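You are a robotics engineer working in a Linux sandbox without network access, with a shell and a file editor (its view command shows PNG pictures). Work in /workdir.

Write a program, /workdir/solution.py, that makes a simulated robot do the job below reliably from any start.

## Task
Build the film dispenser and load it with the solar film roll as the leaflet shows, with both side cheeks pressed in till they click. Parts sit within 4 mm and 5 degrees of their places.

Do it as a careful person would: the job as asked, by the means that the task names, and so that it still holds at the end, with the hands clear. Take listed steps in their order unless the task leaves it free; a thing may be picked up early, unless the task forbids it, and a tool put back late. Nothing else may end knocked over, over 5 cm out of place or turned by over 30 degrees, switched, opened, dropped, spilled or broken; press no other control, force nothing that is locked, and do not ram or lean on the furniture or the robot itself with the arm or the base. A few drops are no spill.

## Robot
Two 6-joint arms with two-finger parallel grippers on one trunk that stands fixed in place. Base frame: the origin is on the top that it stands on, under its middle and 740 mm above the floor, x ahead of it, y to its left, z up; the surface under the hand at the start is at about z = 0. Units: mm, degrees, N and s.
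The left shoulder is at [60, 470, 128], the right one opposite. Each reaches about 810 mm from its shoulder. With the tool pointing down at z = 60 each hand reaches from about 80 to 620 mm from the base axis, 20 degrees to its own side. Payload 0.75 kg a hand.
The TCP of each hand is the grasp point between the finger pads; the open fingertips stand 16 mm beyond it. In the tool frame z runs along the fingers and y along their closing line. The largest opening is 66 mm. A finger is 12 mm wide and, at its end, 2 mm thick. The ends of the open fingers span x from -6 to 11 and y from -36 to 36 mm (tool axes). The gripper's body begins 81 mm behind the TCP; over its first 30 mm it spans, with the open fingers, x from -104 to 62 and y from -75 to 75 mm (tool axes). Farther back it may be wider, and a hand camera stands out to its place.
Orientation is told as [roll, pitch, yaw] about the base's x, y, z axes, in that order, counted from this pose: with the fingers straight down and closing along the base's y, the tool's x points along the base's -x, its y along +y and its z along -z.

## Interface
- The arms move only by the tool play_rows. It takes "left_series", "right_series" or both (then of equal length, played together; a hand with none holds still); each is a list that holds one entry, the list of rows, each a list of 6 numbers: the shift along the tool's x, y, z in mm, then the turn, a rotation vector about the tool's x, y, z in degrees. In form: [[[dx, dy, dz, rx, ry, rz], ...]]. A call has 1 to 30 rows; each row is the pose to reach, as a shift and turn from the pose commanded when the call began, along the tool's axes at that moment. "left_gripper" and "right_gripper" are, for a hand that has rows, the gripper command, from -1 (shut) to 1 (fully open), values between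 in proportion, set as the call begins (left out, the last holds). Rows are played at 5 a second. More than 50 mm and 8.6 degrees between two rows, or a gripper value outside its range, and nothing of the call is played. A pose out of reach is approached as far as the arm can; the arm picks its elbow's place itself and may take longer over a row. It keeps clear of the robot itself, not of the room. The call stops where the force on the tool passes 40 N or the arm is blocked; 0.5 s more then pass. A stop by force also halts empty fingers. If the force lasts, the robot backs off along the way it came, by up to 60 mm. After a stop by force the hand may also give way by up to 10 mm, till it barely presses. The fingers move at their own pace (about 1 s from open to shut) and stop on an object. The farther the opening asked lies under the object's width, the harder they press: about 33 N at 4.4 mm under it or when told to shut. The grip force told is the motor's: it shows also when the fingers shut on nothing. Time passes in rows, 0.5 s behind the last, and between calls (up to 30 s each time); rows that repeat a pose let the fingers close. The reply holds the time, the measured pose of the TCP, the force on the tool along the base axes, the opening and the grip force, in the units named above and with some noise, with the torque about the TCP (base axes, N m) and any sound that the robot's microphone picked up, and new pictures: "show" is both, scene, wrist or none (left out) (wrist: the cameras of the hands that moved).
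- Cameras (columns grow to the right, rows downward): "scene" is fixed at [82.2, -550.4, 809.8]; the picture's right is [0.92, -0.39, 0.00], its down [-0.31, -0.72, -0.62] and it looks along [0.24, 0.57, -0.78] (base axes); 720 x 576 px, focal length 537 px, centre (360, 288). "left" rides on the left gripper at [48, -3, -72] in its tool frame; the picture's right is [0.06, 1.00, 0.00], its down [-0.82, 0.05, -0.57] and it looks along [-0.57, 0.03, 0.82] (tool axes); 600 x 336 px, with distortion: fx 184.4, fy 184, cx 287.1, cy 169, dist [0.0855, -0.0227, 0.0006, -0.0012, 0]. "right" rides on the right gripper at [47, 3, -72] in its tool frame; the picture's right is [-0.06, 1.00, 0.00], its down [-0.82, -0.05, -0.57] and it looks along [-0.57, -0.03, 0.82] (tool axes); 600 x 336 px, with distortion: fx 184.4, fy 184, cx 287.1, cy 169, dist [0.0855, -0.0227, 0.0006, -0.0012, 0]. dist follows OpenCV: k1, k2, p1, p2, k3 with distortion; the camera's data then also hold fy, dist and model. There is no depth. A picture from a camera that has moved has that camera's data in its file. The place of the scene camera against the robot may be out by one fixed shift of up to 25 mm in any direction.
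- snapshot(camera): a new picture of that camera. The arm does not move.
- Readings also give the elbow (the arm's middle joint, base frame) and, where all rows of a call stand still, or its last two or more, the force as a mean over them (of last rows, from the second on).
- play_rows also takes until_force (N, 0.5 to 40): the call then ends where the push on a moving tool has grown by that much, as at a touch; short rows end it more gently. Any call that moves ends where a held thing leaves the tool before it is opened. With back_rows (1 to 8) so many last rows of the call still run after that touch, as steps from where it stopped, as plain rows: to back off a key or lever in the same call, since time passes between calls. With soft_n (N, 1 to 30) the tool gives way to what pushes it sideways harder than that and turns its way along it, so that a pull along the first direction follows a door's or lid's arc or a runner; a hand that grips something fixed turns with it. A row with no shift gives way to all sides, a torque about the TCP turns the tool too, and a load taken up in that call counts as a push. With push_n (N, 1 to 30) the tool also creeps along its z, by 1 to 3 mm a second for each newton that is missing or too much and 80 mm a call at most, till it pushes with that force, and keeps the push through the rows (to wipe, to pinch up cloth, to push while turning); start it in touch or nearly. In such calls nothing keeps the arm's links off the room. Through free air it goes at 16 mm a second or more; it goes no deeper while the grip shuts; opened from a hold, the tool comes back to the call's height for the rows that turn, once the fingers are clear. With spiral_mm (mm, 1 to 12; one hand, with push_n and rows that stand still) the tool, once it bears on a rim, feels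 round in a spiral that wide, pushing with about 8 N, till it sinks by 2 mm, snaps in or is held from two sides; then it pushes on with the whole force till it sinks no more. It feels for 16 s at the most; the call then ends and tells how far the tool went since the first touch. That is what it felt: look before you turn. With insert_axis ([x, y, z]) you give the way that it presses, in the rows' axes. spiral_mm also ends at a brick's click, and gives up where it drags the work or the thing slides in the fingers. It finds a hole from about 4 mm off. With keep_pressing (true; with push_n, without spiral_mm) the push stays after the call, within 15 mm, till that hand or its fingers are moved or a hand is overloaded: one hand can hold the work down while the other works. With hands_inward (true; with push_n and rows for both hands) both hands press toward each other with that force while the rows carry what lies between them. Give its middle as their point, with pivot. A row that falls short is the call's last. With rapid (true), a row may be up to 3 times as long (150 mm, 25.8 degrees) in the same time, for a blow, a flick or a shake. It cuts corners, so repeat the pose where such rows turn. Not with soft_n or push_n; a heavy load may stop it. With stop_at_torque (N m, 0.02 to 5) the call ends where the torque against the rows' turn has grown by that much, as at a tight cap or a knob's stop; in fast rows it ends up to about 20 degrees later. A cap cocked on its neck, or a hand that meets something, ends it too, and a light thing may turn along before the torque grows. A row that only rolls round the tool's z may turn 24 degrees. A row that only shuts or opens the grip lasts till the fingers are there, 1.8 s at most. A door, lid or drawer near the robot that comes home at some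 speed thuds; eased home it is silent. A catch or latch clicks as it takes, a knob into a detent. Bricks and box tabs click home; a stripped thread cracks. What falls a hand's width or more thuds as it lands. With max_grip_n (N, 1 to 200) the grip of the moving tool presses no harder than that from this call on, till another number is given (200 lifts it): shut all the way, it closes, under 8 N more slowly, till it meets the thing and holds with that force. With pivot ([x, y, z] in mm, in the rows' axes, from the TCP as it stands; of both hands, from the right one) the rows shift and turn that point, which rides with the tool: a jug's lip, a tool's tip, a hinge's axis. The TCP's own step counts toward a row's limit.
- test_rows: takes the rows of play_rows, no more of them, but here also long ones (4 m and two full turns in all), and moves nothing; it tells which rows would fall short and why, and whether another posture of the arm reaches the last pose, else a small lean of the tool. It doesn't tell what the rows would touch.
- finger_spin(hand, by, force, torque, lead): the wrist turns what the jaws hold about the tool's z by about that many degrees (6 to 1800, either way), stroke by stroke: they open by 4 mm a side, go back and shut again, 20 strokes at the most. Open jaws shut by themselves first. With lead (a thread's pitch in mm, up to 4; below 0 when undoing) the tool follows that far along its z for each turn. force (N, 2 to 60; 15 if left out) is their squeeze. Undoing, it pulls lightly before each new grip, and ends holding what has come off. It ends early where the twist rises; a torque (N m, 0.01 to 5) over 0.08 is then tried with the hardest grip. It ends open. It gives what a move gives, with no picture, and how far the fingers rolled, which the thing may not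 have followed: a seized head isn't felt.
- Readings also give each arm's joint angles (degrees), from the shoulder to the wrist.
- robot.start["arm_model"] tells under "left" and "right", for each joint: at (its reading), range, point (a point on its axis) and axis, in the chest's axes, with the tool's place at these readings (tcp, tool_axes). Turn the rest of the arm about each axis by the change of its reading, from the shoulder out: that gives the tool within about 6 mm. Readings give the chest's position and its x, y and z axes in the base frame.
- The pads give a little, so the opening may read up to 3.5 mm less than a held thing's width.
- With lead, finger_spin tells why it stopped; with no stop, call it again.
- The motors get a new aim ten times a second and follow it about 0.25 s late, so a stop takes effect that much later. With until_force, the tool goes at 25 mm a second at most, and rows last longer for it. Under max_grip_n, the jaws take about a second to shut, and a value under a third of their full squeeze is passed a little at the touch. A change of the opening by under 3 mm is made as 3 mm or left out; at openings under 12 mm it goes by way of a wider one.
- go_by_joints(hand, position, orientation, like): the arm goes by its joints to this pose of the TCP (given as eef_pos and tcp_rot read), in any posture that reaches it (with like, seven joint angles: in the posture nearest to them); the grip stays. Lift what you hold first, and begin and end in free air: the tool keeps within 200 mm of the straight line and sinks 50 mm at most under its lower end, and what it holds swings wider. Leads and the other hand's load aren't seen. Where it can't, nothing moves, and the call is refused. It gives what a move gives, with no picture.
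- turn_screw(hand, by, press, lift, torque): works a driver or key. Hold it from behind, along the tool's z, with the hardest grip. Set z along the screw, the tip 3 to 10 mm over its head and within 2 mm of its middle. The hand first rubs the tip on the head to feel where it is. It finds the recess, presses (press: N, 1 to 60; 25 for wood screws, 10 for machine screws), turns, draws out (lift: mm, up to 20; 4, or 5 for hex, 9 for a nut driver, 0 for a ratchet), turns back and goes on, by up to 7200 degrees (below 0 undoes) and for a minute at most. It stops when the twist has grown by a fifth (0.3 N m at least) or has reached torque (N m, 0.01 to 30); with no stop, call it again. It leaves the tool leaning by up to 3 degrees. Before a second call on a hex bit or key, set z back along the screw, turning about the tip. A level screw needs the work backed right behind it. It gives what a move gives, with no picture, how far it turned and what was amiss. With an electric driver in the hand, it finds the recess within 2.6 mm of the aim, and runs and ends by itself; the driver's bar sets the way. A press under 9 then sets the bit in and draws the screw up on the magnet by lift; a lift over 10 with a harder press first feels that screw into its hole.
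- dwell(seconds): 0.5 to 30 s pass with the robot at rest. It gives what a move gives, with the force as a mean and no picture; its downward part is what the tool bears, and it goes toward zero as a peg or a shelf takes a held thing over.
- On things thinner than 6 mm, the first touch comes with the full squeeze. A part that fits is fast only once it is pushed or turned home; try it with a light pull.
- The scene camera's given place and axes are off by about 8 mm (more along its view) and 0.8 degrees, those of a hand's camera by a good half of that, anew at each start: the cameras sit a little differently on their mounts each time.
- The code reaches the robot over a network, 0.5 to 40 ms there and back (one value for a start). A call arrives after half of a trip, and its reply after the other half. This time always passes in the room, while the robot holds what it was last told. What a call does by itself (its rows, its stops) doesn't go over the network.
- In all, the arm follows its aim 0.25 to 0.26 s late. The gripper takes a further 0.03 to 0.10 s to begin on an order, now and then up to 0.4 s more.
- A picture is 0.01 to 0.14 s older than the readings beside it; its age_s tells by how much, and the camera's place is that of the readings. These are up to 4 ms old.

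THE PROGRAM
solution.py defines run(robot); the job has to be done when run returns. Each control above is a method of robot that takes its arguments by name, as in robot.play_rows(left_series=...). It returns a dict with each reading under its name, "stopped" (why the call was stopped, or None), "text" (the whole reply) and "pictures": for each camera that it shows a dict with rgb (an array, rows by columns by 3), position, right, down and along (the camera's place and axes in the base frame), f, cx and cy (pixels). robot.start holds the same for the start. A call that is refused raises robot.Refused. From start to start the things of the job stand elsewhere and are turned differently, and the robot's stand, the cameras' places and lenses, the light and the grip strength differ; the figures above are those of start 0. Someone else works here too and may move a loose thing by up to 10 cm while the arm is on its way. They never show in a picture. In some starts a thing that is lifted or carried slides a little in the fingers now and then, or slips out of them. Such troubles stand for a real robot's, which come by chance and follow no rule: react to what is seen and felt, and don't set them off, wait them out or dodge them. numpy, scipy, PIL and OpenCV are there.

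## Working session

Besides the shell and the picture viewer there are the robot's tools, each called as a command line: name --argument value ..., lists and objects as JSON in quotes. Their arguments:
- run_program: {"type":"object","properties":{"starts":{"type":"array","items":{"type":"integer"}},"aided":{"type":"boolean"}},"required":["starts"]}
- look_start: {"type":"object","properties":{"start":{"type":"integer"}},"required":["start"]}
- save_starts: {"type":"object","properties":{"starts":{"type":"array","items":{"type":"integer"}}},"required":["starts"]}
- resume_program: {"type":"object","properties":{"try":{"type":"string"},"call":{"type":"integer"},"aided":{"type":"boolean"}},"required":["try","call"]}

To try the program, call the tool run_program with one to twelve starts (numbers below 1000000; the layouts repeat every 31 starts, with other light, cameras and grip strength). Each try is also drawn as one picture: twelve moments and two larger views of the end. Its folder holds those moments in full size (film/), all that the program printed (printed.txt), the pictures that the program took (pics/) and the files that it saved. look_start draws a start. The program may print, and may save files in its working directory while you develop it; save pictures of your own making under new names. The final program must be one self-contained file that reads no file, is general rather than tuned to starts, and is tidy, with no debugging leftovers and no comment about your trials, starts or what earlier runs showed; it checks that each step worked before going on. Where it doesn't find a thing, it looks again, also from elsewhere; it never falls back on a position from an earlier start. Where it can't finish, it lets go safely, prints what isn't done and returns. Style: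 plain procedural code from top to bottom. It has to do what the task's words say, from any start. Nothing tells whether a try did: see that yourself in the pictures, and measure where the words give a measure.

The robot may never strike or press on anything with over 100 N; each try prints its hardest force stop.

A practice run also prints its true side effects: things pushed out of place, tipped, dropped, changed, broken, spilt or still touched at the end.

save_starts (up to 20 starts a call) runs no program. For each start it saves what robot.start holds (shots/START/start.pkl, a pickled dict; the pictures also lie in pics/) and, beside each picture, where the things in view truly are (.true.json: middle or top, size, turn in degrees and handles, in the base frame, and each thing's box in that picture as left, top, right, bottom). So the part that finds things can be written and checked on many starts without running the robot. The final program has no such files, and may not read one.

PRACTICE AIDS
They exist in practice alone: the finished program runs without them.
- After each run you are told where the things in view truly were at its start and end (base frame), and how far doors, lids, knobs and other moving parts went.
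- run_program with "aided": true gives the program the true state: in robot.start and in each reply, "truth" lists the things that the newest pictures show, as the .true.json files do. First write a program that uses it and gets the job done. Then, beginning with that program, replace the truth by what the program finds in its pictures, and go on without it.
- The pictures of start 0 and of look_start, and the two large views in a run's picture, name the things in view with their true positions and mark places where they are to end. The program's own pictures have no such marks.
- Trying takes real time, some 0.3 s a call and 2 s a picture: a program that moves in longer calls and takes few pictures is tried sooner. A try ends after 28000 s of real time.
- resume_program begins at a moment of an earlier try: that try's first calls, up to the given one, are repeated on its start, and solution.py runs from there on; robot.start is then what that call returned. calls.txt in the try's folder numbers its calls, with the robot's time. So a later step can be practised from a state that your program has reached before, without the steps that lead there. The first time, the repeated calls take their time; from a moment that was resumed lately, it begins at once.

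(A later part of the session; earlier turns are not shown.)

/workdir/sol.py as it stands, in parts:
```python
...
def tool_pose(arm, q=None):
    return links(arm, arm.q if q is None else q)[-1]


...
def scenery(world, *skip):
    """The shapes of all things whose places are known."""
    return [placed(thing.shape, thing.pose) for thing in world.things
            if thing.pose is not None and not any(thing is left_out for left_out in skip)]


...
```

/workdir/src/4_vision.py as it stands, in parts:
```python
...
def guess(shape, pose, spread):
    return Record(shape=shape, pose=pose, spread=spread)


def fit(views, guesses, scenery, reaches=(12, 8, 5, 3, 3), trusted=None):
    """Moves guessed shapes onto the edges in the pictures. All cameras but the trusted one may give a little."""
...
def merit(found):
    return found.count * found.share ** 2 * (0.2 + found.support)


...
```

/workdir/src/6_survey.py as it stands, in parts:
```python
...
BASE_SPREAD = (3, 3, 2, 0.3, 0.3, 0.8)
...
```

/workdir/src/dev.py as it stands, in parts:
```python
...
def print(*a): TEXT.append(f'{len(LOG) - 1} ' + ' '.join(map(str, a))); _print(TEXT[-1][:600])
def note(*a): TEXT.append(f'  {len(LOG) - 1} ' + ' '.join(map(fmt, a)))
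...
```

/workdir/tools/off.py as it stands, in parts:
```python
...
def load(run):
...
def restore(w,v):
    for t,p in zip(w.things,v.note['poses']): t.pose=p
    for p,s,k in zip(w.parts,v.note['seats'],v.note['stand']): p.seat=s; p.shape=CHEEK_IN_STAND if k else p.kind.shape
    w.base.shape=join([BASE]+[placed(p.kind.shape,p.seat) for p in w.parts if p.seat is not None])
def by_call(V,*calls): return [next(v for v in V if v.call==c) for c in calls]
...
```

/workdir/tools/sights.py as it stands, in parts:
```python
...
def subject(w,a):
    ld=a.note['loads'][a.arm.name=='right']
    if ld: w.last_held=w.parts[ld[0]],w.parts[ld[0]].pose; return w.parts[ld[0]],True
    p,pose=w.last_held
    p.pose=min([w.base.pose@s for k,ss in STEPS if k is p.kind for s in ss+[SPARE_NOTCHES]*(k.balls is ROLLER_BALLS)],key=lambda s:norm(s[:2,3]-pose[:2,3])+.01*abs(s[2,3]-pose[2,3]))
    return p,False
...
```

```bash
cd /workdir; grep -v "locate" runs/016_start22/notes.txt | cut -c1-170 | head -150
```

```text
  67 calibration 1.4 1.2 1.1 0.9 0.9 1.5 0.7 0.6 1.1 1.2 1.1 1.1 1.7 0.6 1.1 0.9
  67 PLAN side cheek right 0 lean/slide/roll 0 0 0 
  70 above 0.4 1.8 0.3 -0.1 0.3 -0.0 n112 b0 sh0.82 sup0.76 sd 0.2 0.1 0.7
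  73 above 0.1 -0.1 0.0 -0.2 -0.0 0.0 n129 b0 sh0.86 sup0.81 sd 0.2 0.1 0.5
  76 above 0.2 0.6 0.7 0.1 -0.1 -0.0 n131 b0 sh0.93 sup0.86 sd 0.1 0.1 0.2
  77 shut 26.2 -0.1 -1.2 0.1 0.2 0.0 -0.0
  85 part 2.3 -0.0 0.3 0.0 -3.7 -0.3 n86 b28 sh0.46 sup0.17 sd 0.2 0.1 0.3
  85 base -0.0 0.1 0.0 0.0 0.0 0.0 n328 b6 sh0.95 sup0.84 sd 0.2 0.3 0.3
85 While fitting the side cheek: the side cheek cannot be made out in the hand.
  97 part 1.0 0.1 -0.1 0.1 -1.4 1.9 n118 b15 sh0.61 sup0.51 sd 0.2 0.1 0.2
  97 base -0.1 -0.1 -0.3 -0.1 0.2 -0.1 n404 b1 sh0.92 sup0.83 sd 0.1 0.3 0.3
  97 miss 2.0 1.3 1.1 0.3 -1.3 2.2
  103 part 2.5 -0.1 0.2 -0.1 -3.6 -0.3 n90 b30 sh0.48 sup0.18 sd 0.2 0.1 0.3
  103 base -0.1 0.1 0.1 -0.0 0.1 -0.0 n403 b4 sh0.92 sup0.75 sd 0.2 0.3 0.4
103 While fitting the side cheek: the side cheek cannot be made out in the hand.
  115 part 2.5 -0.1 0.1 -0.0 -3.6 -0.3 n88 b29 sh0.48 sup0.19 sd 0.2 0.1 0.3
  115 base -0.1 -0.0 0.1 -0.0 0.1 -0.0 n367 b5 sh0.91 sup0.74 sd 0.2 0.3 0.4
115 While fitting the side cheek: the side cheek cannot be made out in the hand.
  127 part 2.0 0.2 0.0 -0.4 -1.7 -1.8 n91 b35 sh0.49 sup0.27 sd 0.2 0.1 0.3
  127 base 0.1 0.5 -0.3 -0.0 0.2 0.0 n446 b4 sh0.97 sup0.85 sd 0.1 0.3 0.3
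  127 miss -0.1 0.6 0.9 -0.3 -1.7 -1.8
  133 part 0.1 -0.1 -0.1 0.1 -0.1 0.0 n96 b27 sh0.52 sup0.31 sd 0.2 0.2 0.3
  133 base 0.1 -0.1 -0.2 -0.0 0.1 -0.0 n439 b4 sh0.94 sup0.85 sd 0.1 0.4 0.3
  133 miss 1.0 -0.7 1.3 -0.2 -0.1 0.1
  137 part -0.6 0.2 0.3 -0.1 -0.1 -0.1 n108 b6 sh0.75 sup0.82 sd 0.2 0.1 0.3
  137 base -0.5 0.1 0.2 -0.0 0.1 0.0 n320 b13 sh0.79 sup0.75 sd 0.2 0.4 0.3
  137 miss 0.1 -0.2 -0.5 0.0 0.0 -0.2
  138 enter 0.3 -0.1 1.0 -0.1 -0.0 -0.2
  140 enter -3.2 0.9 4.9 -0.3 0.7 -0.4
142 While fitting the side cheek: something is in the way of the right hand.
  154 part -0.1 0.2 1.2 -1.6 -0.4 0.5 n94 b7 sh0.61 sup0.39 sd 0.2 0.1 0.3
  154 base -0.2 -0.3 -0.0 -0.1 0.1 0.0 n530 b4 sh0.93 sup0.77 sd 0.2 0.4 0.3
  154 miss -1.7 0.6 1.9 -1.4 -0.3 0.8
  160 part 0.0 -0.2 0.2 0.1 -0.1 0.0 n94 b5 sh0.62 sup0.43 sd 0.2 0.1 0.3
  160 base 0.1 -0.3 0.3 -0.1 0.0 0.0 n549 b7 sh0.96 sup0.79 sd 0.1 0.4 0.3
  160 miss -0.6 0.3 0.5 -0.0 -0.0 -0.0
  164 part 0.2 0.1 -0.7 0.0 0.0 -0.0 n94 b5 sh0.66 sup0.69 sd 0.2 0.1 0.3
  164 base 0.2 0.3 0.1 -0.0 0.0 -0.1 n438 b34 sh0.80 sup0.71 sd 0.2 0.3 0.3
  164 miss 0.6 -1.5 -0.2 -0.2 0.1 0.0
  170 part -0.3 0.2 0.3 0.0 0.1 -0.0 n92 b8 sh0.64 sup0.66 sd 0.2 0.1 0.3
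  170 base -0.4 -0.1 0.0 -0.1 -0.1 -0.0 n459 b1 sh0.91 sup0.85 sd 0.2 0.4 0.3
  170 miss -0.6 0.5 -0.0 0.0 0.5 -0.2
  171 enter -0.4 0.8 0.3 0.0 -0.2 0.1
173 While fitting the side cheek: something is in the way of the right hand.
  185 part -0.1 0.3 0.6 -0.5 -0.8 0.1 n89 b8 sh0.58 sup0.37 sd 0.2 0.1 0.3
  185 base 0.6 0.3 0.1 -0.1 0.1 0.1 n442 b4 sh0.95 sup0.81 sd 0.2 0.4 0.4
  185 miss -1.2 3.5 1.6 -0.3 -0.6 0.0
  191 part -0.0 -0.3 0.0 0.0 -0.1 0.0 n83 b5 sh0.57 sup0.39 sd 0.2 0.1 0.3
  191 base -0.1 -0.1 0.2 -0.0 0.1 -0.0 n439 b6 sh0.95 sup0.78 sd 0.1 0.4 0.4
  191 miss 0.1 -0.0 -0.3 -0.0 -0.1 0.1
  195 part 0.3 -0.1 -0.1 0.1 0.2 0.0 n85 b6 sh0.63 sup0.67 sd 0.2 0.1 0.3
  195 base -0.1 -0.2 -0.0 -0.1 -0.1 -0.1 n347 b3 sh0.82 sup0.78 sd 0.2 0.4 0.3
  195 miss -1.0 -0.5 1.3 0.2 0.6 -0.2
  201 part -0.6 0.4 0.0 0.1 0.1 -0.1 n88 b5 sh0.65 sup0.72 sd 0.2 0.1 0.3
  201 base -0.1 -0.1 0.3 -0.0 0.0 -0.0 n332 b26 sh0.75 sup0.68 sd 0.2 0.3 0.3
  201 miss -0.1 0.0 -0.5 -0.2 -0.4 -0.3
  202 enter -2.5 0.3 1.0 -0.1 0.3 -0.1
204 While fitting the side cheek: something is in the way of the right hand.
  216 part -0.5 -0.5 0.5 -0.6 -0.9 0.0 n76 b2 sh0.52 sup0.32 sd 0.2 0.1 0.3
  216 base 0.2 -0.4 0.0 -0.1 0.1 -0.0 n516 b4 sh0.96 sup0.81 sd 0.2 0.4 0.4
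  216 miss -1.4 2.1 1.5 -0.5 -0.7 -0.1
  222 part -0.1 0.5 0.1 0.0 -0.1 0.1 n74 b1 sh0.50 sup0.30 sd 0.2 0.1 0.3
  222 base -0.6 0.3 0.4 -0.1 0.1 -0.0 n470 b6 sh0.89 sup0.80 sd 0.2 0.4 0.4
  222 miss -1.3 -1.6 1.6 -0.2 0.5 0.2
  226 part -0.3 -0.1 0.0 -0.0 0.3 -0.1 n72 b1 sh0.52 sup0.60 sd 0.2 0.1 0.3
  226 base 0.2 0.2 0.3 -0.0 0.0 0.1 n405 b3 sh0.77 sup0.68 sd 0.2 0.3 0.3
  226 miss 1.7 1.0 -0.5 0.2 -0.0 -0.5
  232 part 0.2 0.4 -0.1 0.2 0.0 0.0 n76 b1 sh0.53 sup0.62 sd 0.2 0.1 0.3
  232 base 0.1 0.2 0.3 -0.1 0.0 -0.1 n414 b2 sh0.85 sup0.77 sd 0.2 0.4 0.3
  232 miss -0.4 0.1 1.6 -0.1 0.3 0.2
  233 enter 1.0 -0.3 -0.7 -0.1 -0.4 -0.0
  235 enter -1.7 0.1 5.3 -0.5 0.6 0.3
237 While fitting the side cheek: something is in the way of the right hand.
  249 part -1.1 0.8 2.7 -0.5 -2.8 -0.2 n101 b31 sh0.52 sup0.42 sd 0.2 0.2 0.3
  249 base 0.3 -0.4 0.2 -0.1 0.3 0.1 n400 b6 sh0.87 sup0.73 sd 0.2 0.4 0.4
  249 miss -2.5 0.9 1.5 -0.5 -3.2 -0.1
  255 part -0.1 0.3 0.2 0.2 0.1 -0.2 n82 b1 sh0.54 sup0.41 sd 0.3 0.2 0.4
  255 base -0.5 0.3 0.8 -0.0 0.2 -0.0 n350 b6 sh0.80 sup0.72 sd 0.2 0.4 0.4
  255 miss -0.2 -0.6 0.3 -0.0 0.5 0.0
  259 part 1.3 -0.6 -2.1 -0.3 1.4 0.4 n72 b0 sh0.52 sup0.65 sd 0.2 0.1 0.4
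  259 base 0.1 -0.6 1.2 0.0 0.3 -0.0 n261 b3 sh0.68 sup0.60 sd 0.2 0.4 0.4
  259 miss 2.0 0.5 -2.1 -0.4 1.1 0.0
  265 part -0.9 0.9 1.8 0.4 -1.2 -0.3 n80 b1 sh0.54 sup0.47 sd 0.3 0.2 0.4
  265 base 0.2 0.6 0.5 0.0 0.1 -0.0 n304 b2 sh0.68 sup0.64 sd 0.2 0.4 0.3
  265 miss 1.2 -0.6 3.0 0.3 -1.2 0.1
  271 part 1.4 -0.8 -1.9 -0.2 1.1 0.3 n66 b2 sh0.48 sup0.58 sd 0.2 0.1 0.3
  271 base -0.3 0.1 0.4 -0.1 -0.0 0.0 n307 b2 sh0.79 sup0.72 sd 0.2 0.3 0.3
  271 miss 0.8 -0.9 -0.4 -0.1 1.3 0.0
  277 part -0.0 0.1 -0.2 0.1 0.1 -0.0 n70 b0 sh0.51 sup0.69 sd 0.2 0.1 0.3
  277 base 0.1 -0.0 0.5 0.0 0.1 -0.0 n275 b2 sh0.71 sup0.61 sd 0.2 0.4 0.3
  277 miss -1.1 0.8 -0.2 0.1 0.0 -0.3
  282 enter 0.9 0.0 -0.2 -0.0 -0.3 0.2
  284 enter -0.6 0.1 5.9 -0.6 0.3 0.4
286 While fitting the side cheek: something is in the way of the right hand.
  298 part -0.5 -0.3 0.8 -0.2 -0.9 -0.0 n75 b0 sh0.50 sup0.38 sd 0.2 0.1 0.3
  298 base 0.5 0.1 -0.3 -0.1 0.2 0.1 n373 b4 sh0.90 sup0.76 sd 0.1 0.4 0.4
  298 miss -0.1 0.5 2.3 -0.1 -1.2 0.1
  302 part 0.2 0.2 -0.1 -0.0 0.2 -0.0 n70 b0 sh0.50 sup0.71 sd 0.2 0.1 0.3
  302 base -0.6 0.0 0.2 -0.1 -0.1 -0.1 n293 b3 sh0.79 sup0.69 sd 0.2 0.3 0.3
  302 miss -0.6 -0.9 0.1 -0.1 0.4 -0.2
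  303 enter -0.9 -0.3 0.6 0.1 0.2 -0.2
305 While fitting the side cheek: something is in the way of the right hand.
  317 part -1.3 -0.1 2.0 -1.2 -2.5 0.1 n100 b1 sh0.61 sup0.75 sd 0.2 0.1 0.4
  317 base 0.3 1.1 0.5 -0.1 0.4 0.1 n455 b3 sh0.94 sup0.65 sd 0.1 0.4 0.3
  317 miss -3.1 0.8 1.7 -0.9 -2.5 -0.1
  323 part -0.1 -0.3 0.3 -0.1 -0.1 0.0 n96 b1 sh0.59 sup0.70 sd 0.3 0.2 0.4
  323 base -0.4 -0.2 0.8 -0.1 0.1 -0.0 n452 b6 sh0.93 sup0.77 sd 0.1 0.5 0.4
  323 miss 0.2 -0.7 1.0 -0.3 0.3 0.4
  327 part -0.2 -0.1 0.4 -0.1 -0.3 0.2 n91 b4 sh0.61 sup0.68 sd 0.3 0.1 0.5
  327 base 0.2 -0.1 0.7 -0.1 0.2 0.1 n352 b4 sh0.82 sup0.69 sd 0.1 0.4 0.3
  327 miss -0.5 0.5 -0.4 0.1 -0.6 -0.2
  328 enter -0.3 0.8 2.2 -0.2 -0.1 -0.7
330 While fitting the side cheek: something is in the way of the right hand.
  342 part 0.2 0.1 0.2 -0.9 -1.0 -0.1 n91 b1 sh0.58 sup0.66 sd 0.3 0.1 0.5
  342 base 0.2 -0.1 0.9 -0.0 0.3 -0.1 n324 b3 sh0.93 sup0.62 sd 0.1 0.5 0.4
  342 miss -0.7 1.2 0.3 -0.9 -1.1 0.2
  346 part 1.2 0.2 -2.8 0.9 1.2 -0.2 n81 b0 sh0.58 sup0.66 sd 0.2 0.1 0.3
  346 base -0.4 -0.5 0.3 0.0 -0.1 0.1 n241 b3 sh0.76 sup0.64 sd 0.1 0.3 0.3
  346 miss 2.4 1.3 -0.9 0.9 1.5 -0.3
  352 part 0.2 0.0 0.6 0.1 0.2 -0.0 n85 b0 sh0.60 sup0.72 sd 0.2 0.1 0.3
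  352 base 0.5 -0.1 0.5 -0.0 0.1 -0.1 n244 b0 sh0.79 sup0.73 sd 0.2 0.4 0.4
  352 miss -1.3 0.3 -0.7 -0.0 0.1 -0.1
  356 part -0.4 0.4 0.7 0.0 -0.4 0.0 n70 b0 sh0.49 sup0.75 sd 0.2 0.1 0.4
  356 base -0.3 -0.0 0.4 -0.0 -0.1 0.0 n237 b2 sh0.69 sup0.65 sd 0.2 0.4 0.3
  356 miss 0.5 0.4 1.1 0.2 -0.3 0.1
  357 enter -1.1 0.1 -0.0 -0.1 -0.1 -0.4
359 While fitting the side cheek: something is in the way of the right hand.
  371 part 0.1 -0.4 -0.6 0.2 -1.0 -0.2 n95 b0 sh0.64 sup0.51 sd 0.2 0.1 0.3
  371 base -0.1 -0.5 0.8 -0.0 0.2 0.0 n388 b5 sh0.90 sup0.66 sd 0.2 0.4 0.4
  371 miss -2.1 -0.6 -0.8 0.3 -0.7 -0.2
  377 part 0.2 0.1 0.0 0.2 -0.0 -0.1 n83 b0 sh0.56 sup0.53 sd 0.2 0.1 0.3
  377 base 0.1 0.1 1.0 0.0 0.3 0.1 n386 b6 sh0.89 sup0.63 sd 0.1 0.4 0.4
  377 miss -0.6 -0.1 0.2 0.1 0.0 0.2
  381 part -0.0 -0.3 -0.6 0.2 0.4 -0.1 n78 b0 sh0.55 sup0.60 sd 0.2 0.2 0.5
  381 base -0.4 0.2 0.6 0.0 0.1 -0.1 n286 b1 sh0.68 sup0.62 sd 0.1 0.4 0.3
  381 miss 1.7 0.4 -0.4 0.2 0.4 -0.1
  387 part -0.3 0.1 0.7 -0.2 -0.3 0.1 n78 b0 sh0.53 sup0.59 sd 0.2 0.1 0.4
  387 base 0.1 -0.1 0.5 -0.0 0.0 0.0 n297 b3 sh0.69 sup0.63 sd 0.2 0.4 0.3
  387 miss 0.6 -0.2 1.9 0.1 -0.1 0.3
  388 enter 1.3 -0.0 0.7 -0.2 -0.2 -0.2
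390 While fitting the side cheek: something is in the way of the right hand.
390 Giving up, because the side cheek could not be fitted. Not fitted: side cheek, side cheek, carrying roller, carrying roller, guide roller, film roll, brake roller.
406 calls 407 pictures 116 cpu 99 time 979.2
```

View /workdir/runs/016_start22/film.png

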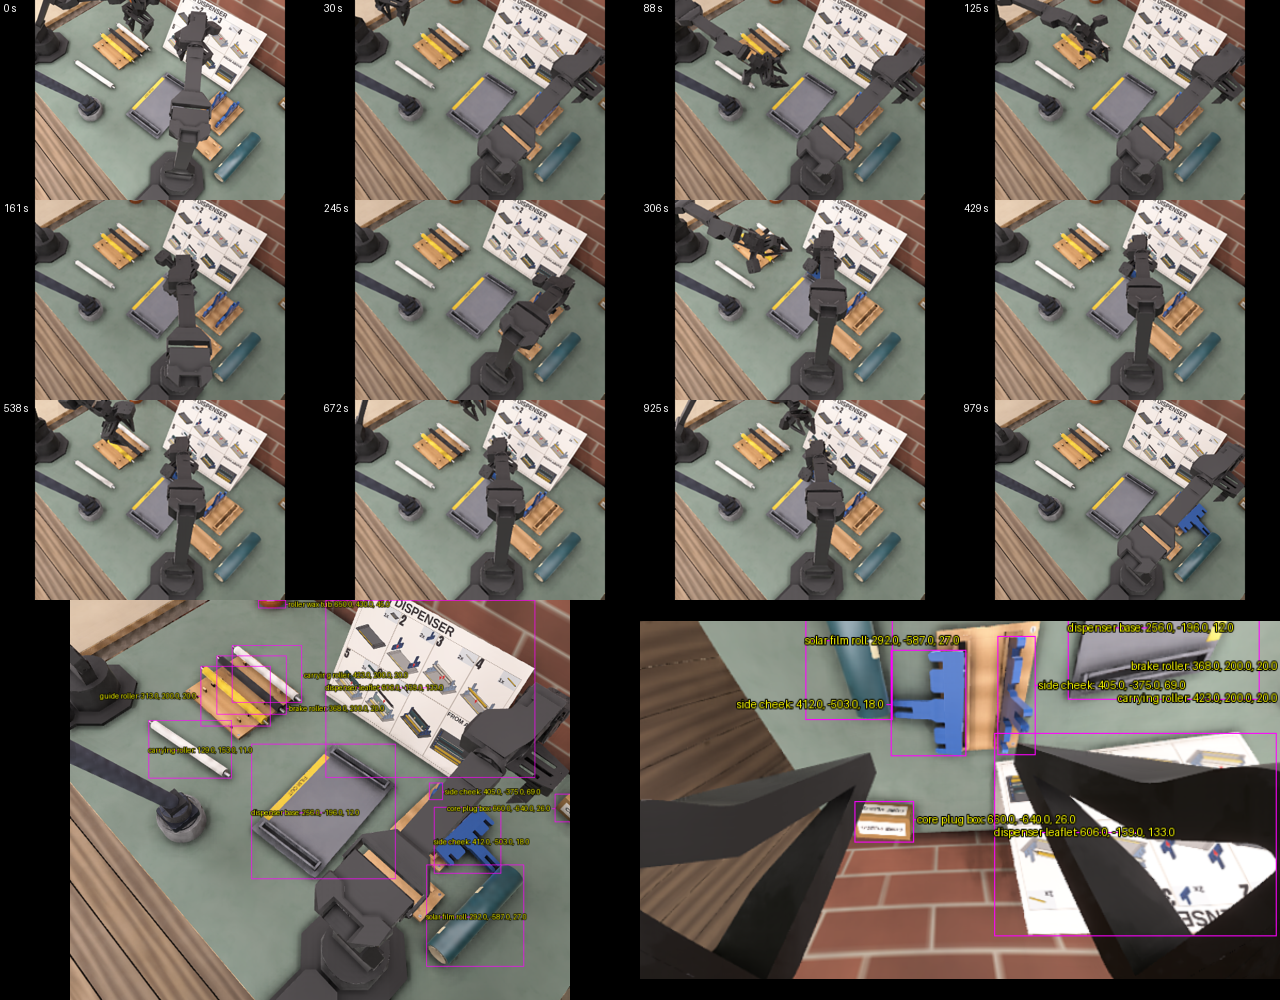

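```bash
cd /workdir/tools; for f in off.py v.py sg.py tr.py ih.py mv.py ev.py; do echo "## $f"; cat $f; done
```

```text
## off.py
import sys,pickle,glob,time; sys.path[:0]=['/workdir','/workdir/tools']
import sol; from sol import *
sol.note=sol.report=sol.note_plan=lambda *a:None
from tab2 import truth
np.set_printoptions(precision=2,suppress=True,linewidth=190)
def load(run):
    if '_' not in run: run=sorted(glob.glob(f'/workdir/runs/*_start{run}'))[-1].split('/')[-1]
    D=pickle.load(open(f'/workdir/runs/{run}/log.pkl','rb'))
    L,N,E=D if isinstance(D,tuple) else (D,{},None)
    w=new_world(Record(start=L[0][2])); w.log=L; w.notes=N; w.truth=truth(int(run.split('start')[1])%31); V=[]
    if E is None:
        import re; t=open(f'/workdir/runs/{run}/printed.txt').read().split('\n'); E=[(np.array(x.strip('[] ').split(),float),None) for x in t[3:5]]
    for a,(e,t) in zip(w.arms,E): a.errors=e; a.tint=t; a.finger_margin=1.5
    for i,(name,kw,r,_) in enumerate(L[1:],1):
        read(w,r)
        for a in w.arms:
            if a.name in r.get('pictures',{}): v=taken_view(w,a,r['pictures'][a.name]); v.rgb=r['pictures'][a.name]['rgb']; v.call=i; v.note=N.get(i); v.truth=r.get('truth'); V.append(v)
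    for a in w.arms:
        if a.tint is None and any(v.arm is a for v in V):
            a.tint=table_tint([v.image for v in V if v.arm is a][:5])
            for v in V:
                if v.arm is a: v.colours=relative_colours(v.image,a.tint)
    return w,V
def restore(w,v):
    for t,p in zip(w.things,v.note['poses']): t.pose=p
    for p,s,k in zip(w.parts,v.note['seats'],v.note['stand']): p.seat=s; p.shape=CHEEK_IN_STAND if k else p.kind.shape
    w.base.shape=join([BASE]+[placed(p.kind.shape,p.seat) for p in w.parts if p.seat is not None])
def by_call(V,*calls): return [next(v for v in V if v.call==c) for c in calls]
def true_poses(w,name,things=None):
    out=[]
    for t in things or w.truth:
        if name in t['name']:
            c=list(t['centre'])
            if name in('base','leaflet'): c[2]=0
            if 'cheek' in name: c[2]+=CHEEK_FOOT-60
            out.append(shift(*c)@turn(Z,t['yaw']))
    return out
def draw(v,items,sc=1.5,scen=(),gamma=.8,label=''):
    im=cv2.resize((255*(v.rgb[...,::-1]/255.)**gamma).astype('uint8'),None,fx=sc,fy=sc,interpolation=cv2.INTER_CUBIC)
    for it in items:
        e=outline(v,it[0],it[1],it[2] if len(it)>2 else scen)
        if not len(e.pixels): continue
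        r,q,_=match_edges(v,e,3)
        for u,n,a,b in zip(e.pixels,e.normals,r,q):
            cv2.circle(im,tuple(np.round(((u+.5)*sc-.5)*16).astype(int)),int(9*sc),(0,255,0) if b>.25 and abs(a)<1.2 else (0,160,255) if b>.25 else (0,0,255),-1,cv2.LINE_AA,4)
    cv2.putText(im,f'{v.call} {v.arm.name[0]} {label}',(4,14),0,.5,(0,0,255)); return im
def mosaic(ims,cols,f='/workdir/view/c.png'):
    ims=list(ims)
    while len(ims)%cols: ims.append(np.zeros_like(ims[0]))
    cv2.imwrite(f,np.vstack([np.hstack(ims[i:i+cols]) for i in range(0,len(ims),cols)]))
def ortho(V,h=10):
    P=np.dstack([TABLE_GRID,np.full(TABLE_GRID.shape[:2],h)]); tot=0; wt=0
    for v in V:
        s=apply(inv(v.camera),P); px=project(v.lens,s); k=((s[...,2]>40)&in_picture(px,2)&(sample(v.depth,px/4)>s[...,2]))*1e5*(v.camera[2,3])/norm(s,axis=-1).clip(200)**3
        tot=tot+k[...,None]*sample(v.image,px); wt=wt+k
    return (tot/(wt[...,None]+.05)).clip(0,255).astype('uint8')[...,::-1].transpose(1,0,2)[::-1,::-1].copy()
## v.py
# v.py RUN cols scale call.. : the views with the outlines that the program expected
from off import *
w,V=load(sys.argv[1]); ims=[]
for v in by_call(V,*map(int,sys.argv[4:])):
    restore(w,v); items=[(t.shape,t.pose,scenery(w,t)) for t in w.things if t.pose is not None and t is not w.leaflet]
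    ims.append(draw(v,items,float(sys.argv[3])))
mosaic(ims,int(sys.argv[2]))
## sg.py
# sg.py RUN scale call.. : refit of the sight that ends at each call, drawn in both views
from sights import *
w,V=load(sys.argv[1]); ims=[]; sc=float(sys.argv[2])
for c in map(int,sys.argv[3:]):
    a,b=by_call(V,c-1,c); restore(w,b); p,held=subject(w,a); sp=p.kind.spread_in_hand if held else (1.5,4,4,.01 if p.kind.round else 2,2,2)
    S=scenery(w,p,w.base); f,g=firm_fit(w,[a,b],[guess(p.shape,p.pose,sp),guess(w.base.shape,w.base.pose,BASE_SPREAD)],S)
    print(c,f.change,f.count,round(f.share,2),round(f.support,2),'|',g.change,g.count,round(g.share,2),round(g.support,2))
    for v in (a,b):
        cam=v.camera
        if v is b:
            h,=fit([v],[guess(g.shape,g.pose,VIEW_SPREAD*2)],S+[placed(f.shape,f.pose)],(5,3),v); v.camera=g.pose@inv(h.pose)@cam
        im=draw(v,[(f.shape,f.pose,S+[placed(g.shape,g.pose)]),(g.shape,g.pose,S+[placed(f.shape,f.pose)])],sc,gamma=.65)
        u=(project(v.lens,apply(inv(v.camera),f.pose[None,:3,3]))[0]*sc).astype(int); W,H=760,min(520,im.shape[0])
        x=np.clip(u[0]-W//2,0,im.shape[1]-W); y=np.clip(u[1]-H//2,0,im.shape[0]-H); im=im[y:y+H,x:x+W].copy(); cv2.putText(im,str(v.call),(4,14),0,.5,(0,0,255)); ims.append(im)
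mosaic(ims,2)
## tr.py
# tr.py RUN lo hi arm : trace of the calibrated tool pose per call
from off import *
w,V=load(sys.argv[1]); a=w.arms[sys.argv[4]=='r']
for i in range(int(sys.argv[2]),int(sys.argv[3])+1):
    n,kw,r,_=w.log[i]; read(w,r); k=[x for x in kw if 'series' in x][0]; T=tool_pose(a)
    print(i,k[0],len(kw[k][0]),f"t{r['time']:.0f}",'last row',np.round(kw[k][0][-1][:3],1),'at',T[:3,3].round(1),'z',T[:3,2].round(2),'q',a.q.round(),'F',np.round(r[a.name+'_wrist_force']),f'w{a.width:.0f}',r['stopped'] or '',*[l for l in r['text'].splitlines() if l.startswith('heard')])
## ih.py
# ih.py RUN : believed vs true place of the held part (in the part's believed axes) at each picture
from off import *
N={'side cheek':'side cheek','film roll':'solar film roll'}
def true_of(v,p):
    c=[t for t in v.truth or [] if t['name']==N.get(p.kind.name,p.kind.name)]
    if not c: return None
    return min(c,key=lambda t:norm(np.array(t['centre'])-p.pose[:3,3]))
if __name__=='__main__':
  w,V=load(sys.argv[1]); lo,hi=map(int,sys.argv[2:4]) if len(sys.argv)>2 else (0,9999)
  for v in V:
    if not lo<=v.call<=hi: continue
    ld=v.note['loads'][v.arm.name=='right']
    if not ld: continue
    restore(w,v); p=w.parts[ld[0]]; t=true_of(v,p)
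    if not t: continue
    c=np.array(t['centre']); tool=tool_pose(v.arm,v.reading+v.arm.errors[:6])
    print(v.call,p.kind.name[:5],v.note['where'][1][:5],'true in tool',apply(inv(tool),c[None])[0].round(1),'believed',(ld[1]@[0,0,-12*(not p.kind.round),1])[:3].round(1),'true',c,t['yaw'],t['tilt'],t['foot_top_z'])
## mv.py
# mv.py RUN lo hi name : when did the logged truth of a thing change
from off import *
w,V=load(sys.argv[1]); last=None
for i in range(int(sys.argv[2]),min(int(sys.argv[3])+1,len(w.log))):
    n,kw,r,_=w.log[i]; read(w,r); k=[x for x in kw if 'series' in x][0]; a=w.arms[k[0]=='r']
    t=[(x['centre'],x['yaw']) for x in r.get('truth') or [] if sys.argv[4] in x['name']]
    print(i,k[0],f"t{r['time']:.0f}",tool_pose(a)[:3,3].round(),f'w{a.width:.0f}','PIC'*bool(r.get('pictures')),t if t!=last else ''); last=t
## ev.py
# ev.py cheek|rod RUN.. : refit all logged sights of held parts; foot (cheek) or middle in the tool's frame, per hold
from sights import *
from ih import true_of
import os
for run in sys.argv[2:]:
    w,V=load(run); holds=[]; last=None; t0=time.time()
    for a,b in pairs(V):
        restore(w,b); p,held=subject(w,a)
        if not held: last=None; continue
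        if p.kind.round!=(sys.argv[1]=='rod'): continue
        if p is not last: holds.append([]); last=p
        f,g=firm_fit(w,[a,b],[guess(p.shape,p.pose,p.kind.spread_in_hand),guess(w.base.shape,w.base.pose,BASE_SPREAD)],scenery(w,p,w.base))
        tool=tool_pose(a.arm,a.reading+a.arm.errors[:6]); t=true_of(a,p); e=np.full(3,np.nan)
        if t and p.kind.round:
            tb=true_poses(w,'base',a.truth+b.truth)[0]; tb=tb@turn(Z,unstep(inv(tb)@g.pose)[5]); e=(inv(g.pose)@f.pose)[:3,3]-apply(inv(tb),np.array([t['centre']]))[0]
        holds[-1].append((b.call,p.kind.name[:5],inv(tool)@f.pose@shift(0,0,0 if p.kind.round else -72),f,g,e))
    for h in holds:
        if os.environ.get("ALL"): print(*[f"\n  {x[0]} {unstep(inv(h[0][2])@x[2]).round(1)} {x[3].share:.2f} {x[3].support:.2f} {x[5].round(1)}" for x in h])
        D=np.array([unstep(inv(h[0][2])@x[2]) for x in h]); D-=np.median(D,0)
        print(run,h[0][1],h[0][0],len(h),'worst',abs(D).max(0).round(1),'share',*[f'{min(getattr(x[i],k) for x in h):.2f}' for i in(3,4) for k in('share','support')],'n',min(x[3].count for x in h),*(['err',np.abs([x[5] for x in h]).max(0).round(1)] if sys.argv[1]=='rod' else []))
    print(round(time.time()-t0),'s')
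```

```bash
cd /workdir/tools; export OMP_NUM_THREADS=1 OPENBLAS_NUM_THREADS=1; python3 sg.py 016_start22 2.2 85 137 201; python3 ih.py 016_start22 0 260; python3 tr.py 016_start22 134 143 r
```

```text
85 [ 2.36 -0.03  0.26  0.01 -3.66 -0.28] 85 0.46 0.17 | [-0.04  0.06  0.08  0.03  0.04  0.01] 328 0.95 0.84
137 [-0.56  0.18  0.24 -0.04 -0.06 -0.12] 107 0.74 0.63 | [-0.47  0.02  0.22 -0.02  0.11  0.01] 320 0.8 0.76
201 [-0.14  0.08 -0.12  0.08 -0.03 -0.07] 88 0.65 0.47 | [-0.04 -0.1   0.24 -0.04  0.03 -0.03] 332 0.75 0.68
84 side  sight true in tool [ 3.5 -1.9 21.1] believed [ 0.1  0.  19.9] true [ 385. -183.  113.] 7.0 0 [53.0, 173.0]
96 side  sight true in tool [ 3.2 -1.3 22. ] believed [ 0.1  0.  19.9] true [ 382. -186.  113.] 7.0 0 [53.0, 174.0]
102 side  sight true in tool [ 2.9 -1.8 21.8] believed [-1.1  0.2 20.1] true [ 384. -183.  113.] 5.0 1 [53.0, 174.0]
114 side  sight true in tool [ 3.1 -1.7 21.7] believed [-1.1  0.2 20.1] true [ 387. -185.  113.] 4.0 1 [53.0, 173.0]
126 side  sight true in tool [ 3.1 -1.2 21.1] believed [-1.1  0.2 20.1] true [ 386. -185.  114.] 5.0 1 [53.0, 174.0]
132 side  sight true in tool [ 2.9 -1.8 21.9] believed [-3.5  0.3 20.1] true [ 385. -183.  114.] 7.0 3 [54.0, 174.0]
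136 side  sight true in tool [ 2.8 -1.3 22.1] believed [-3.5  0.2 20.2] true [ 386. -184.   87.] 7.0 3 [27.0, 148.0]
153 side  sight true in tool [ 3.  -1.4 21.1] believed [-3.   0.3 20. ] true [ 388. -184.  114.] 7.0 3 [52.0, 176.0]
159 side  sight true in tool [ 2.8 -1.4 20.6] believed [-2.9  0.2 18.8] true [ 387. -184.  113.] 7.0 3 [52.0, 173.0]
163 side  sight true in tool [ 3.3 -2.  21.3] believed [-2.9  0.1 18.5] true [ 386. -182.   87.] 7.0 3 [27.0, 148.0]
169 side  sight true in tool [ 2.5 -1.9 21. ] believed [-3.1  0.2 19.3] true [ 387. -184.   87.] 6.0 4 [27.0, 147.0]
184 side  sight true in tool [ 2.7 -1.5 20.7] believed [-2.9  0.3 19.1] true [ 387. -187.  114.] 7.0 3 [53.0, 174.0]
190 side  sight true in tool [ 2.9 -1.3 21.2] believed [-3.   0.6 18.6] true [ 386. -184.  112.] 7.0 3 [52.0, 172.0]
194 side  sight true in tool [ 2.9 -1.8 21.2] believed [-3.2  0.3 18.7] true [ 388. -183.   88.] 6.0 4 [28.0, 148.0]
200 side  sight true in tool [ 2.4 -2.2 20.9] believed [-3.4  0.3 18.8] true [ 386. -183.   87.] 6.0 3 [26.0, 147.0]
215 side  sight true in tool [ 2.5 -2.3 20.6] believed [-3.3  0.3 19. ] true [ 387. -185.  114.] 6.0 2 [53.0, 175.0]
221 side  sight true in tool [ 2.7 -1.6 21. ] believed [-3.4 -0.4 18.7] true [ 388. -182.  114.] 7.0 4 [54.0, 175.0]
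225 side  sight true in tool [ 2.7 -1.6 20.5] believed [-3.2 -0.1 18.4] true [ 385. -185.   87.] 6.0 3 [26.0, 147.0]
231 side  sight true in tool [ 2.8 -1.6 21. ] believed [-3.2  0.1 18.5] true [ 387. -184.   89.] 7.0 3 [29.0, 149.0]
248 side  sight true in tool [ 2.1 -2.1 20.6] believed [-3.1  0.1 18.7] true [ 386. -183.  112.] 7.0 2 [51.0, 174.0]
254 side  sight true in tool [ 2.  -1.9 20.6] believed [-2.3  0.9 16.1] true [ 385. -182.  111.] 7.0 5 [50.0, 172.0]
258 side  sight true in tool [ 2.3 -2.1 20.2] believed [-2.   1.1 16. ] true [ 384. -183.   87.] 7.0 4 [26.0, 148.0]
134 r 6 t412 last row [-0.6  0.4 13.2] at [ 383.  -185.   122.7] z [ 0.06  0.   -1.  ] q [  42.   14.   91.   -2.   71. -143.] F [3. 3. 0.] w26 
135 r 6 t413 last row [-0.6  0.3 13.2] at [ 382.  -185.7  108.8] z [ 0.06  0.   -1.  ] q [  42.   15.   93.   -2.   69. -143.] F [ 0.  0. -0.] w26 
136 r 1 t414 last row [ 0.  0. -0.] at [ 382.  -185.7  108.9] z [ 0.06  0.   -1.  ] q [  42.   15.   93.   -2.   69. -143.] F [ 0.  1. -1.] w26 
137 l 1 t415 last row [0. 0. 0.] at [ 382.  -185.7  108.9] z [ 0.06  0.   -1.  ] q [  42.   15.   93.   -2.   69. -143.] F [ 1.  1. -2.] w26 
138 r 4 t417 last row [ 0.3 -3.1 -1.2] at [ 381.5 -183.   111.4] z [ 0.07 -0.06 -1.  ] q [  44.   17.   91.   -5.   73. -141.] F [-3. -4. -2.] w26 
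139 r 5 t418 last row [-0.7 -0.7  9. ] at [ 385.1 -182.3  107.5] z [ 0.08 -0.06 -1.  ] q [  44.   17.   91.   -6.   71. -141.] F [2. 1. 8.] w26 
140 r 5 t420 last row [ 0.  0. -0.] at [ 385.  -183.3  106.4] z [ 0.08 -0.06 -1.  ] q [  44.   17.   91.   -6.   71. -140.] F [-1. -1.  2.] w26 
141 r 5 t422 last row [ 0.6 -5.5 -0.4] at [ 384.6 -179.5  106.5] z [ 0.08 -0.06 -1.  ] q [  44.   17.   90.   -6.   72. -140.] F [-2. -4.  1.] w26 
142 r 5 t423 last row [ 0. -0.  0.] at [ 384.6 -179.2  106.5] z [ 0.08 -0.06 -1.  ] q [  44.   17.   90.   -6.   72. -139.] F [ 0. -1.  2.] w26 
143 l 13 t426 last row [249.  246.4 -43.7] at [ 384.2 -179.   106.4] z [ 0.08 -0.06 -1.  ] q [  44.   17.   90.   -6.   72. -139.] F [-1. -2.  0.] w26 
```

View /workdir/view/c.png

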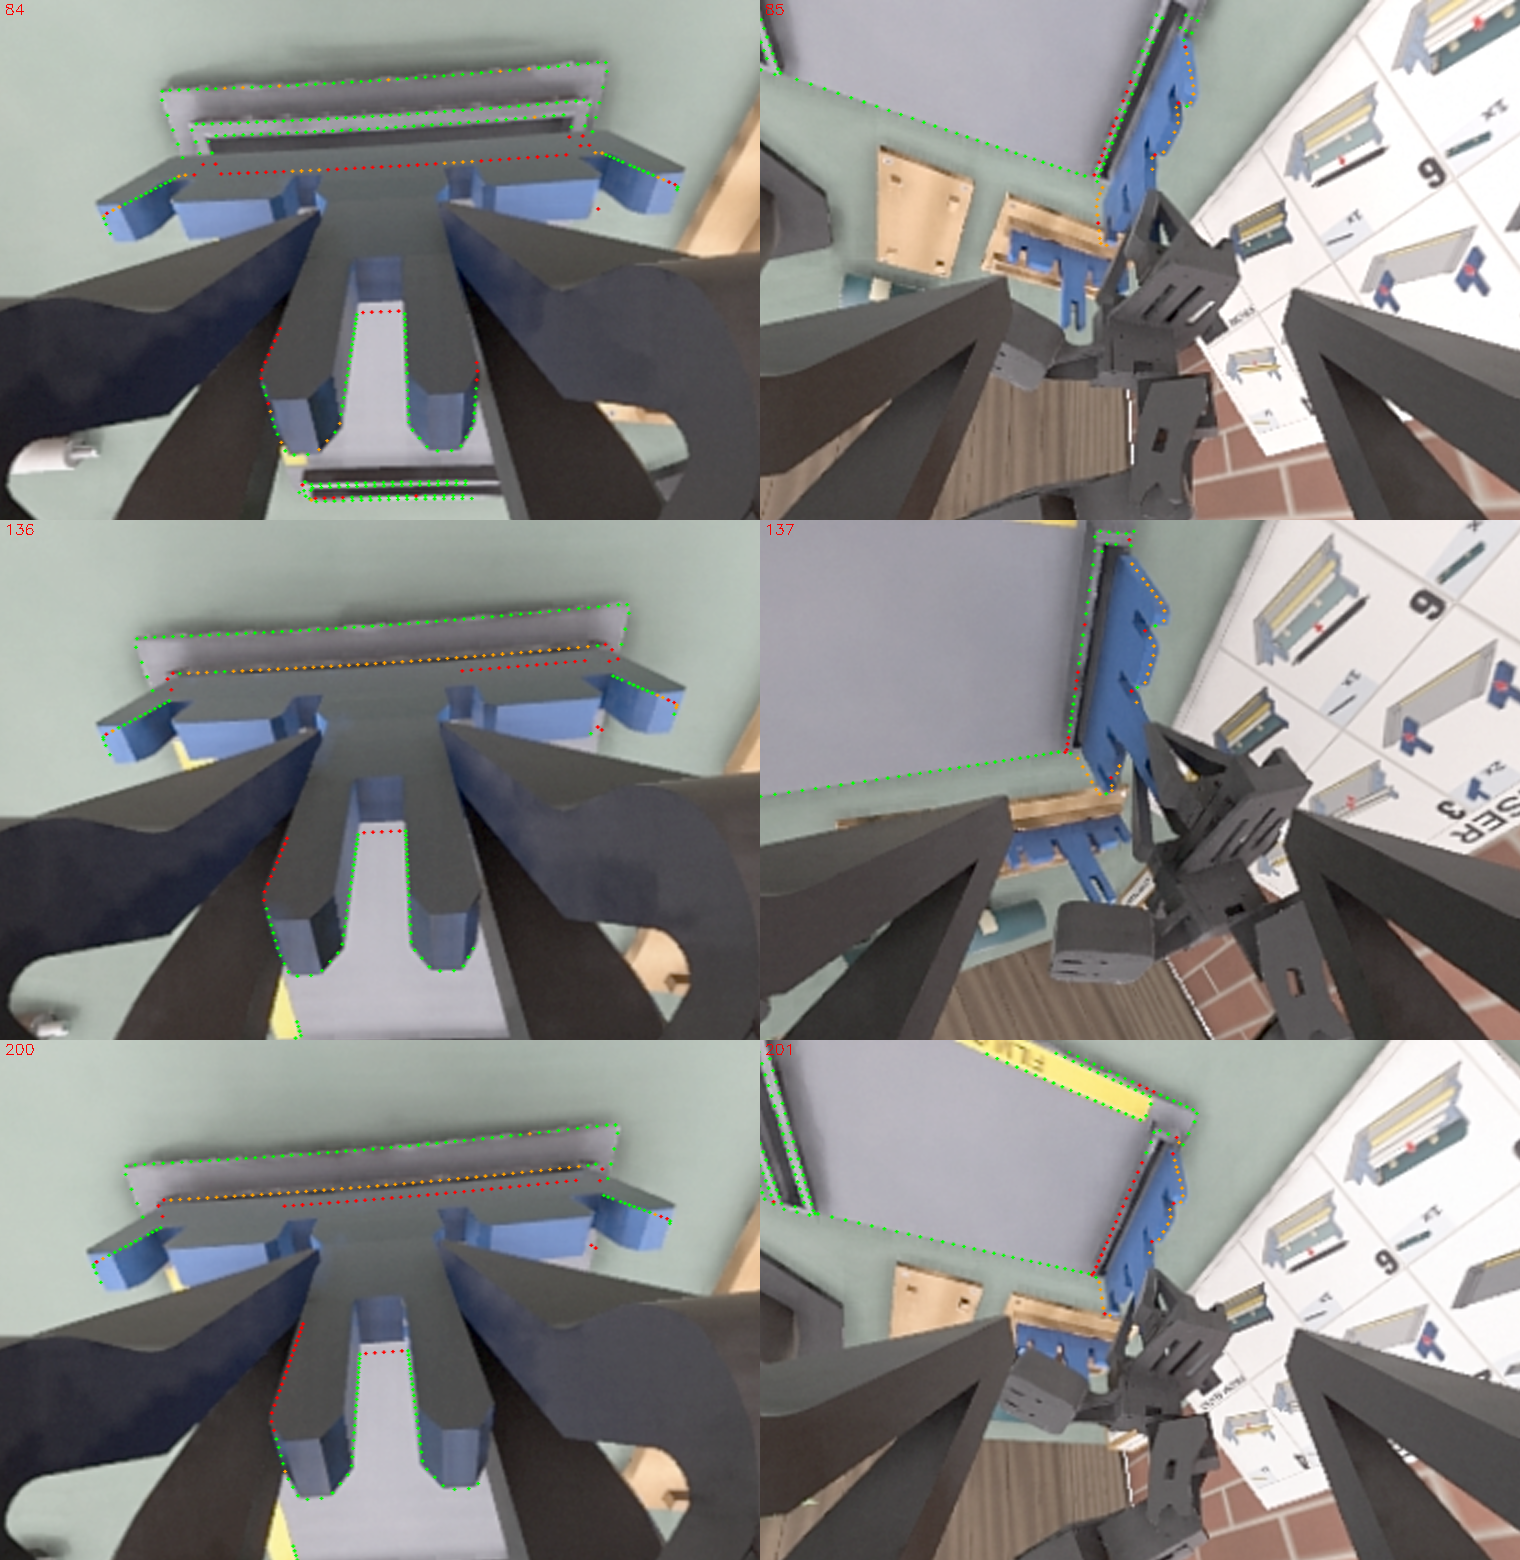

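```bash
cd /workdir/tools; cat sights.py; sed -n '/^def slid_by/,/^# ---/p' ../src/4_vision.py; cat > /tmp/t1.py <<'EOF'
from sights import *
w,V=load('016_start22')
a,b=by_call(V,84,85); restore(w,b); p,held=subject(w,a); G0=a.note['loads'][1][1]
for c in (85,97,103,127,137,164,201):
    a,b=by_call(V,c-1,c); restore(w,b); p,held=subject(w,a); S=scenery(w,p,w.base)
    pose=tool_pose(a.arm,a.reading+a.arm.errors[:6])@G0
    for R in ((12,8,5,3,3),(5,3,3),(3,3,3)):
        f,g=fit([a,b],[guess(p.shape,pose,p.kind.spread_in_hand),guess(w.base.shape,w.base.pose,BASE_SPREAD)],S,R,a)
        print(c,R,f.change,f.count,round(f.share,2),round(f.support,2),round(merit(f)))
EOF
PYTHONPATH=. python3 /tmp/t1.py
```

```text
# sights.py RUN.. : refit every logged sight; seated ones (S) should come out near zero
from off import *
def pairs(V):
    for a,b in zip(V,V[1:]):
        if b.call==a.call+1 and 'sight' in a.note['where'] and 'sight' in b.note['where']: yield a,b
def subject(w,a):
    ld=a.note['loads'][a.arm.name=='right']
    if ld: w.last_held=w.parts[ld[0]],w.parts[ld[0]].pose; return w.parts[ld[0]],True
    p,pose=w.last_held
    p.pose=min([w.base.pose@s for k,ss in STEPS if k is p.kind for s in ss+[SPARE_NOTCHES]*(k.balls is ROLLER_BALLS)],key=lambda s:norm(s[:2,3]-pose[:2,3])+.01*abs(s[2,3]-pose[2,3]))
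    return p,False
if __name__=='__main__':
  for run in sys.argv[2:]:
    w,V=load(run); print(run); last=None
    for a,b in pairs(V):
        restore(w,b); p,held=subject(w,a)
        if (held and last is p and sys.argv[1]=='few') or (run=='013_start12' and a.call>205): continue
        last=p; sp=p.kind.spread_in_hand if held else (1.5,4,4,.01 if p.kind.round else 2,2,2)
        f,g=fit([a,b],[guess(p.shape,p.pose,sp),guess(w.base.shape,w.base.pose,BASE_SPREAD)],scenery(w,p,w.base),trusted=a)
        rel=unstep(inv(g.pose@inv(w.base.pose)@p.pose)@f.pose)
        print(b.call,p.kind.name[:5],'H' if held else 'S',' '.join(f'{x:5.1f}' for x in rel),f'| n{f.count} {f.share:.2f} {f.support:.2f} | n{g.count} {g.share:.2f} {g.support:.2f}')
def slid_by(views, rod, scenery):
    """How far a rod lies off its pose along its own axis, going by where its flanks show and where all is blank."""
    shifts, scores = np.arange(-120, 121, 4), np.zeros(61)
    for view in views:
        edge = outline(view, placed(rod.shape, np.diag([2.2, 1, 1, 1])), rod.pose, scenery)
        offsets, sure, blank = match_edges(view, edge, 2)
        evidence = (1.0 * ((sure > 0.25) & (abs(offsets) < 1.5)) - blank) * np.minimum(edge.scale, 0.7)
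        scores += (abs(edge.points[:, X] - shifts[:, None]) < 120) @ evidence
    gains = scores - scores[shifts == 0] - 0.01 * abs(shifts)
    return shifts[gains.argmax()] if gains.max() > 2.8 else 0


def best_near(views, found, offsets, spread, scenery):
    """The fit that does best when begun at some offsets from an earlier one. That one has a head start."""
    tries = [fit(views, [guess(found.shape, found.pose @ step(offset), spread)], scenery, trusted=views[0])[0]
             for offset in offsets]
    return max([found, *filter(borne_out, tries)], key=lambda each: merit(each) * (1.3 if each is found else 1))


def firm_fit(world, views, guesses, scenery):
    """Like fit, trusting the first view. What fits badly is tried for nearby, and a rod along its axis."""
    first, anew = fit(views, guesses, scenery, trusted=views[0]), []
    for item, found in zip(guesses, first):
        others = scenery + [placed(other.shape, other.pose) for other in first if other is not found]
        if not borne_out(found):
            wide = 3 * np.array(item.spread)
            offsets = world.random.normal(0, wide, (12, 6)) * np.linspace(0, 2, 12)[:, None] - found.change
            found = best_near(views, found, offsets, wide, others)
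        if item.spread[3] == ROUND:
            slid = slid_by(views, found, others)
            if slid or found.support < 0.6:
                offsets = np.outer(slid + np.arange(-26, 27, 13), np.eye(6)[X])
                found = best_near(views, found, offsets, (5, *item.spread[1:]), others)
        anew.append(found)
    if all(found is before for found, before in zip(anew, first)):
        return first
    return fit(views, [guess(found.shape, found.pose, item.spread) for found, item in zip(anew, guesses)], scenery,
               trusted=views[0])


# ---------------------------------------------------------------- searching the tableTraceback (most recent call last):
  File "/tmp/t1.py", line 1, in <module>
    from sights import *
  File "/workdir/tools/sights.py", line 2, in <module>
    from off import *
  File "/workdir/tools/off.py", line 2, in <module>
    import sol; from sol import *
    ^^^^^^^^^^
  File "/workdir/sol.py", line 12, in <module>
    import cv2
ModuleNotFoundError: No module named 'cv2'
```

```bash
cd /workdir/tools; cat > /workdir/tools/py <<'EOF'
#!/bin/sh
cd /workdir/tools; OMP_NUM_THREADS=1 OPENBLAS_NUM_THREADS=1 PYTHONPATH=/workdir/tools:$PYTHONPATH exec python3 "$@"
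EOF
chmod +x py; ./py /tmp/t1.py
```

```text
85 (12, 8, 5, 3, 3) [ 2.46  0.38  0.34  0.19 -3.54 -0.22] 85 0.46 0.17 7
85 (5, 3, 3) [0.19 0.43 0.   0.19 0.14 0.07] 138 0.88 0.89 118
85 (3, 3, 3) [0.17 0.42 0.02 0.18 0.13 0.07] 137 0.88 0.89 115
97 (12, 8, 5, 3, 3) [ 0.96  0.11 -0.15  0.13 -1.41  1.89] 118 0.61 0.51 32
97 (5, 3, 3) [-0.01  0.16 -0.44  0.12  0.1   0.13] 151 0.73 0.74 75
97 (3, 3, 3) [-0.05  0.15 -0.41  0.12  0.07  0.12] 149 0.72 0.74 73
103 (12, 8, 5, 3, 3) [ 2.54  0.28 -0.11  0.   -3.33 -0.13] 92 0.49 0.18 8
103 (5, 3, 3) [ 0.06  0.42 -0.22  0.18  0.15  0.1 ] 144 0.88 0.9 124
103 (3, 3, 3) [ 0.05  0.43 -0.22  0.18  0.14  0.1 ] 144 0.88 0.9 124
127 (12, 8, 5, 3, 3) [ 2.92  0.36 -0.23 -0.16 -3.12  0.01] 95 0.51 0.32 13
127 (5, 3, 3) [ 0.45  0.47 -0.31  0.07  0.26  0.18] 137 0.87 0.87 110
127 (3, 3, 3) [ 0.45  0.47 -0.32  0.07  0.27  0.18] 137 0.87 0.87 110
137 (12, 8, 5, 3, 3) [ 2.44  0.38 -0.14 -0.13 -3.25 -0.07] 108 0.75 0.64 51
137 (5, 3, 3) [ 0.1   0.47 -0.33  0.07  0.21  0.14] 135 0.9 0.94 124
137 (3, 3, 3) [ 0.1   0.47 -0.32  0.07  0.21  0.14] 135 0.9 0.94 124
164 (12, 8, 5, 3, 3) [ 2.49  0.49  0.62 -1.57 -3.7   0.4 ] 92 0.64 0.35 21
164 (5, 3, 3) [ 0.12  0.45  0.41 -1.53 -0.28  0.48] 135 0.88 0.95 121
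164 (3, 3, 3) [ 0.08  0.41  0.43 -1.52 -0.33  0.49] 136 0.89 0.97 127
201 (12, 8, 5, 3, 3) [ 2.55  0.65  0.97 -1.88 -4.16  0.48] 88 0.65 0.47 25
201 (5, 3, 3) [ 0.39  0.56  0.55 -1.93 -0.77  0.57] 123 0.84 0.89 94
201 (3, 3, 3) [ 0.32  0.53  0.6  -1.88 -0.84  0.57] 124 0.84 0.88 95
```

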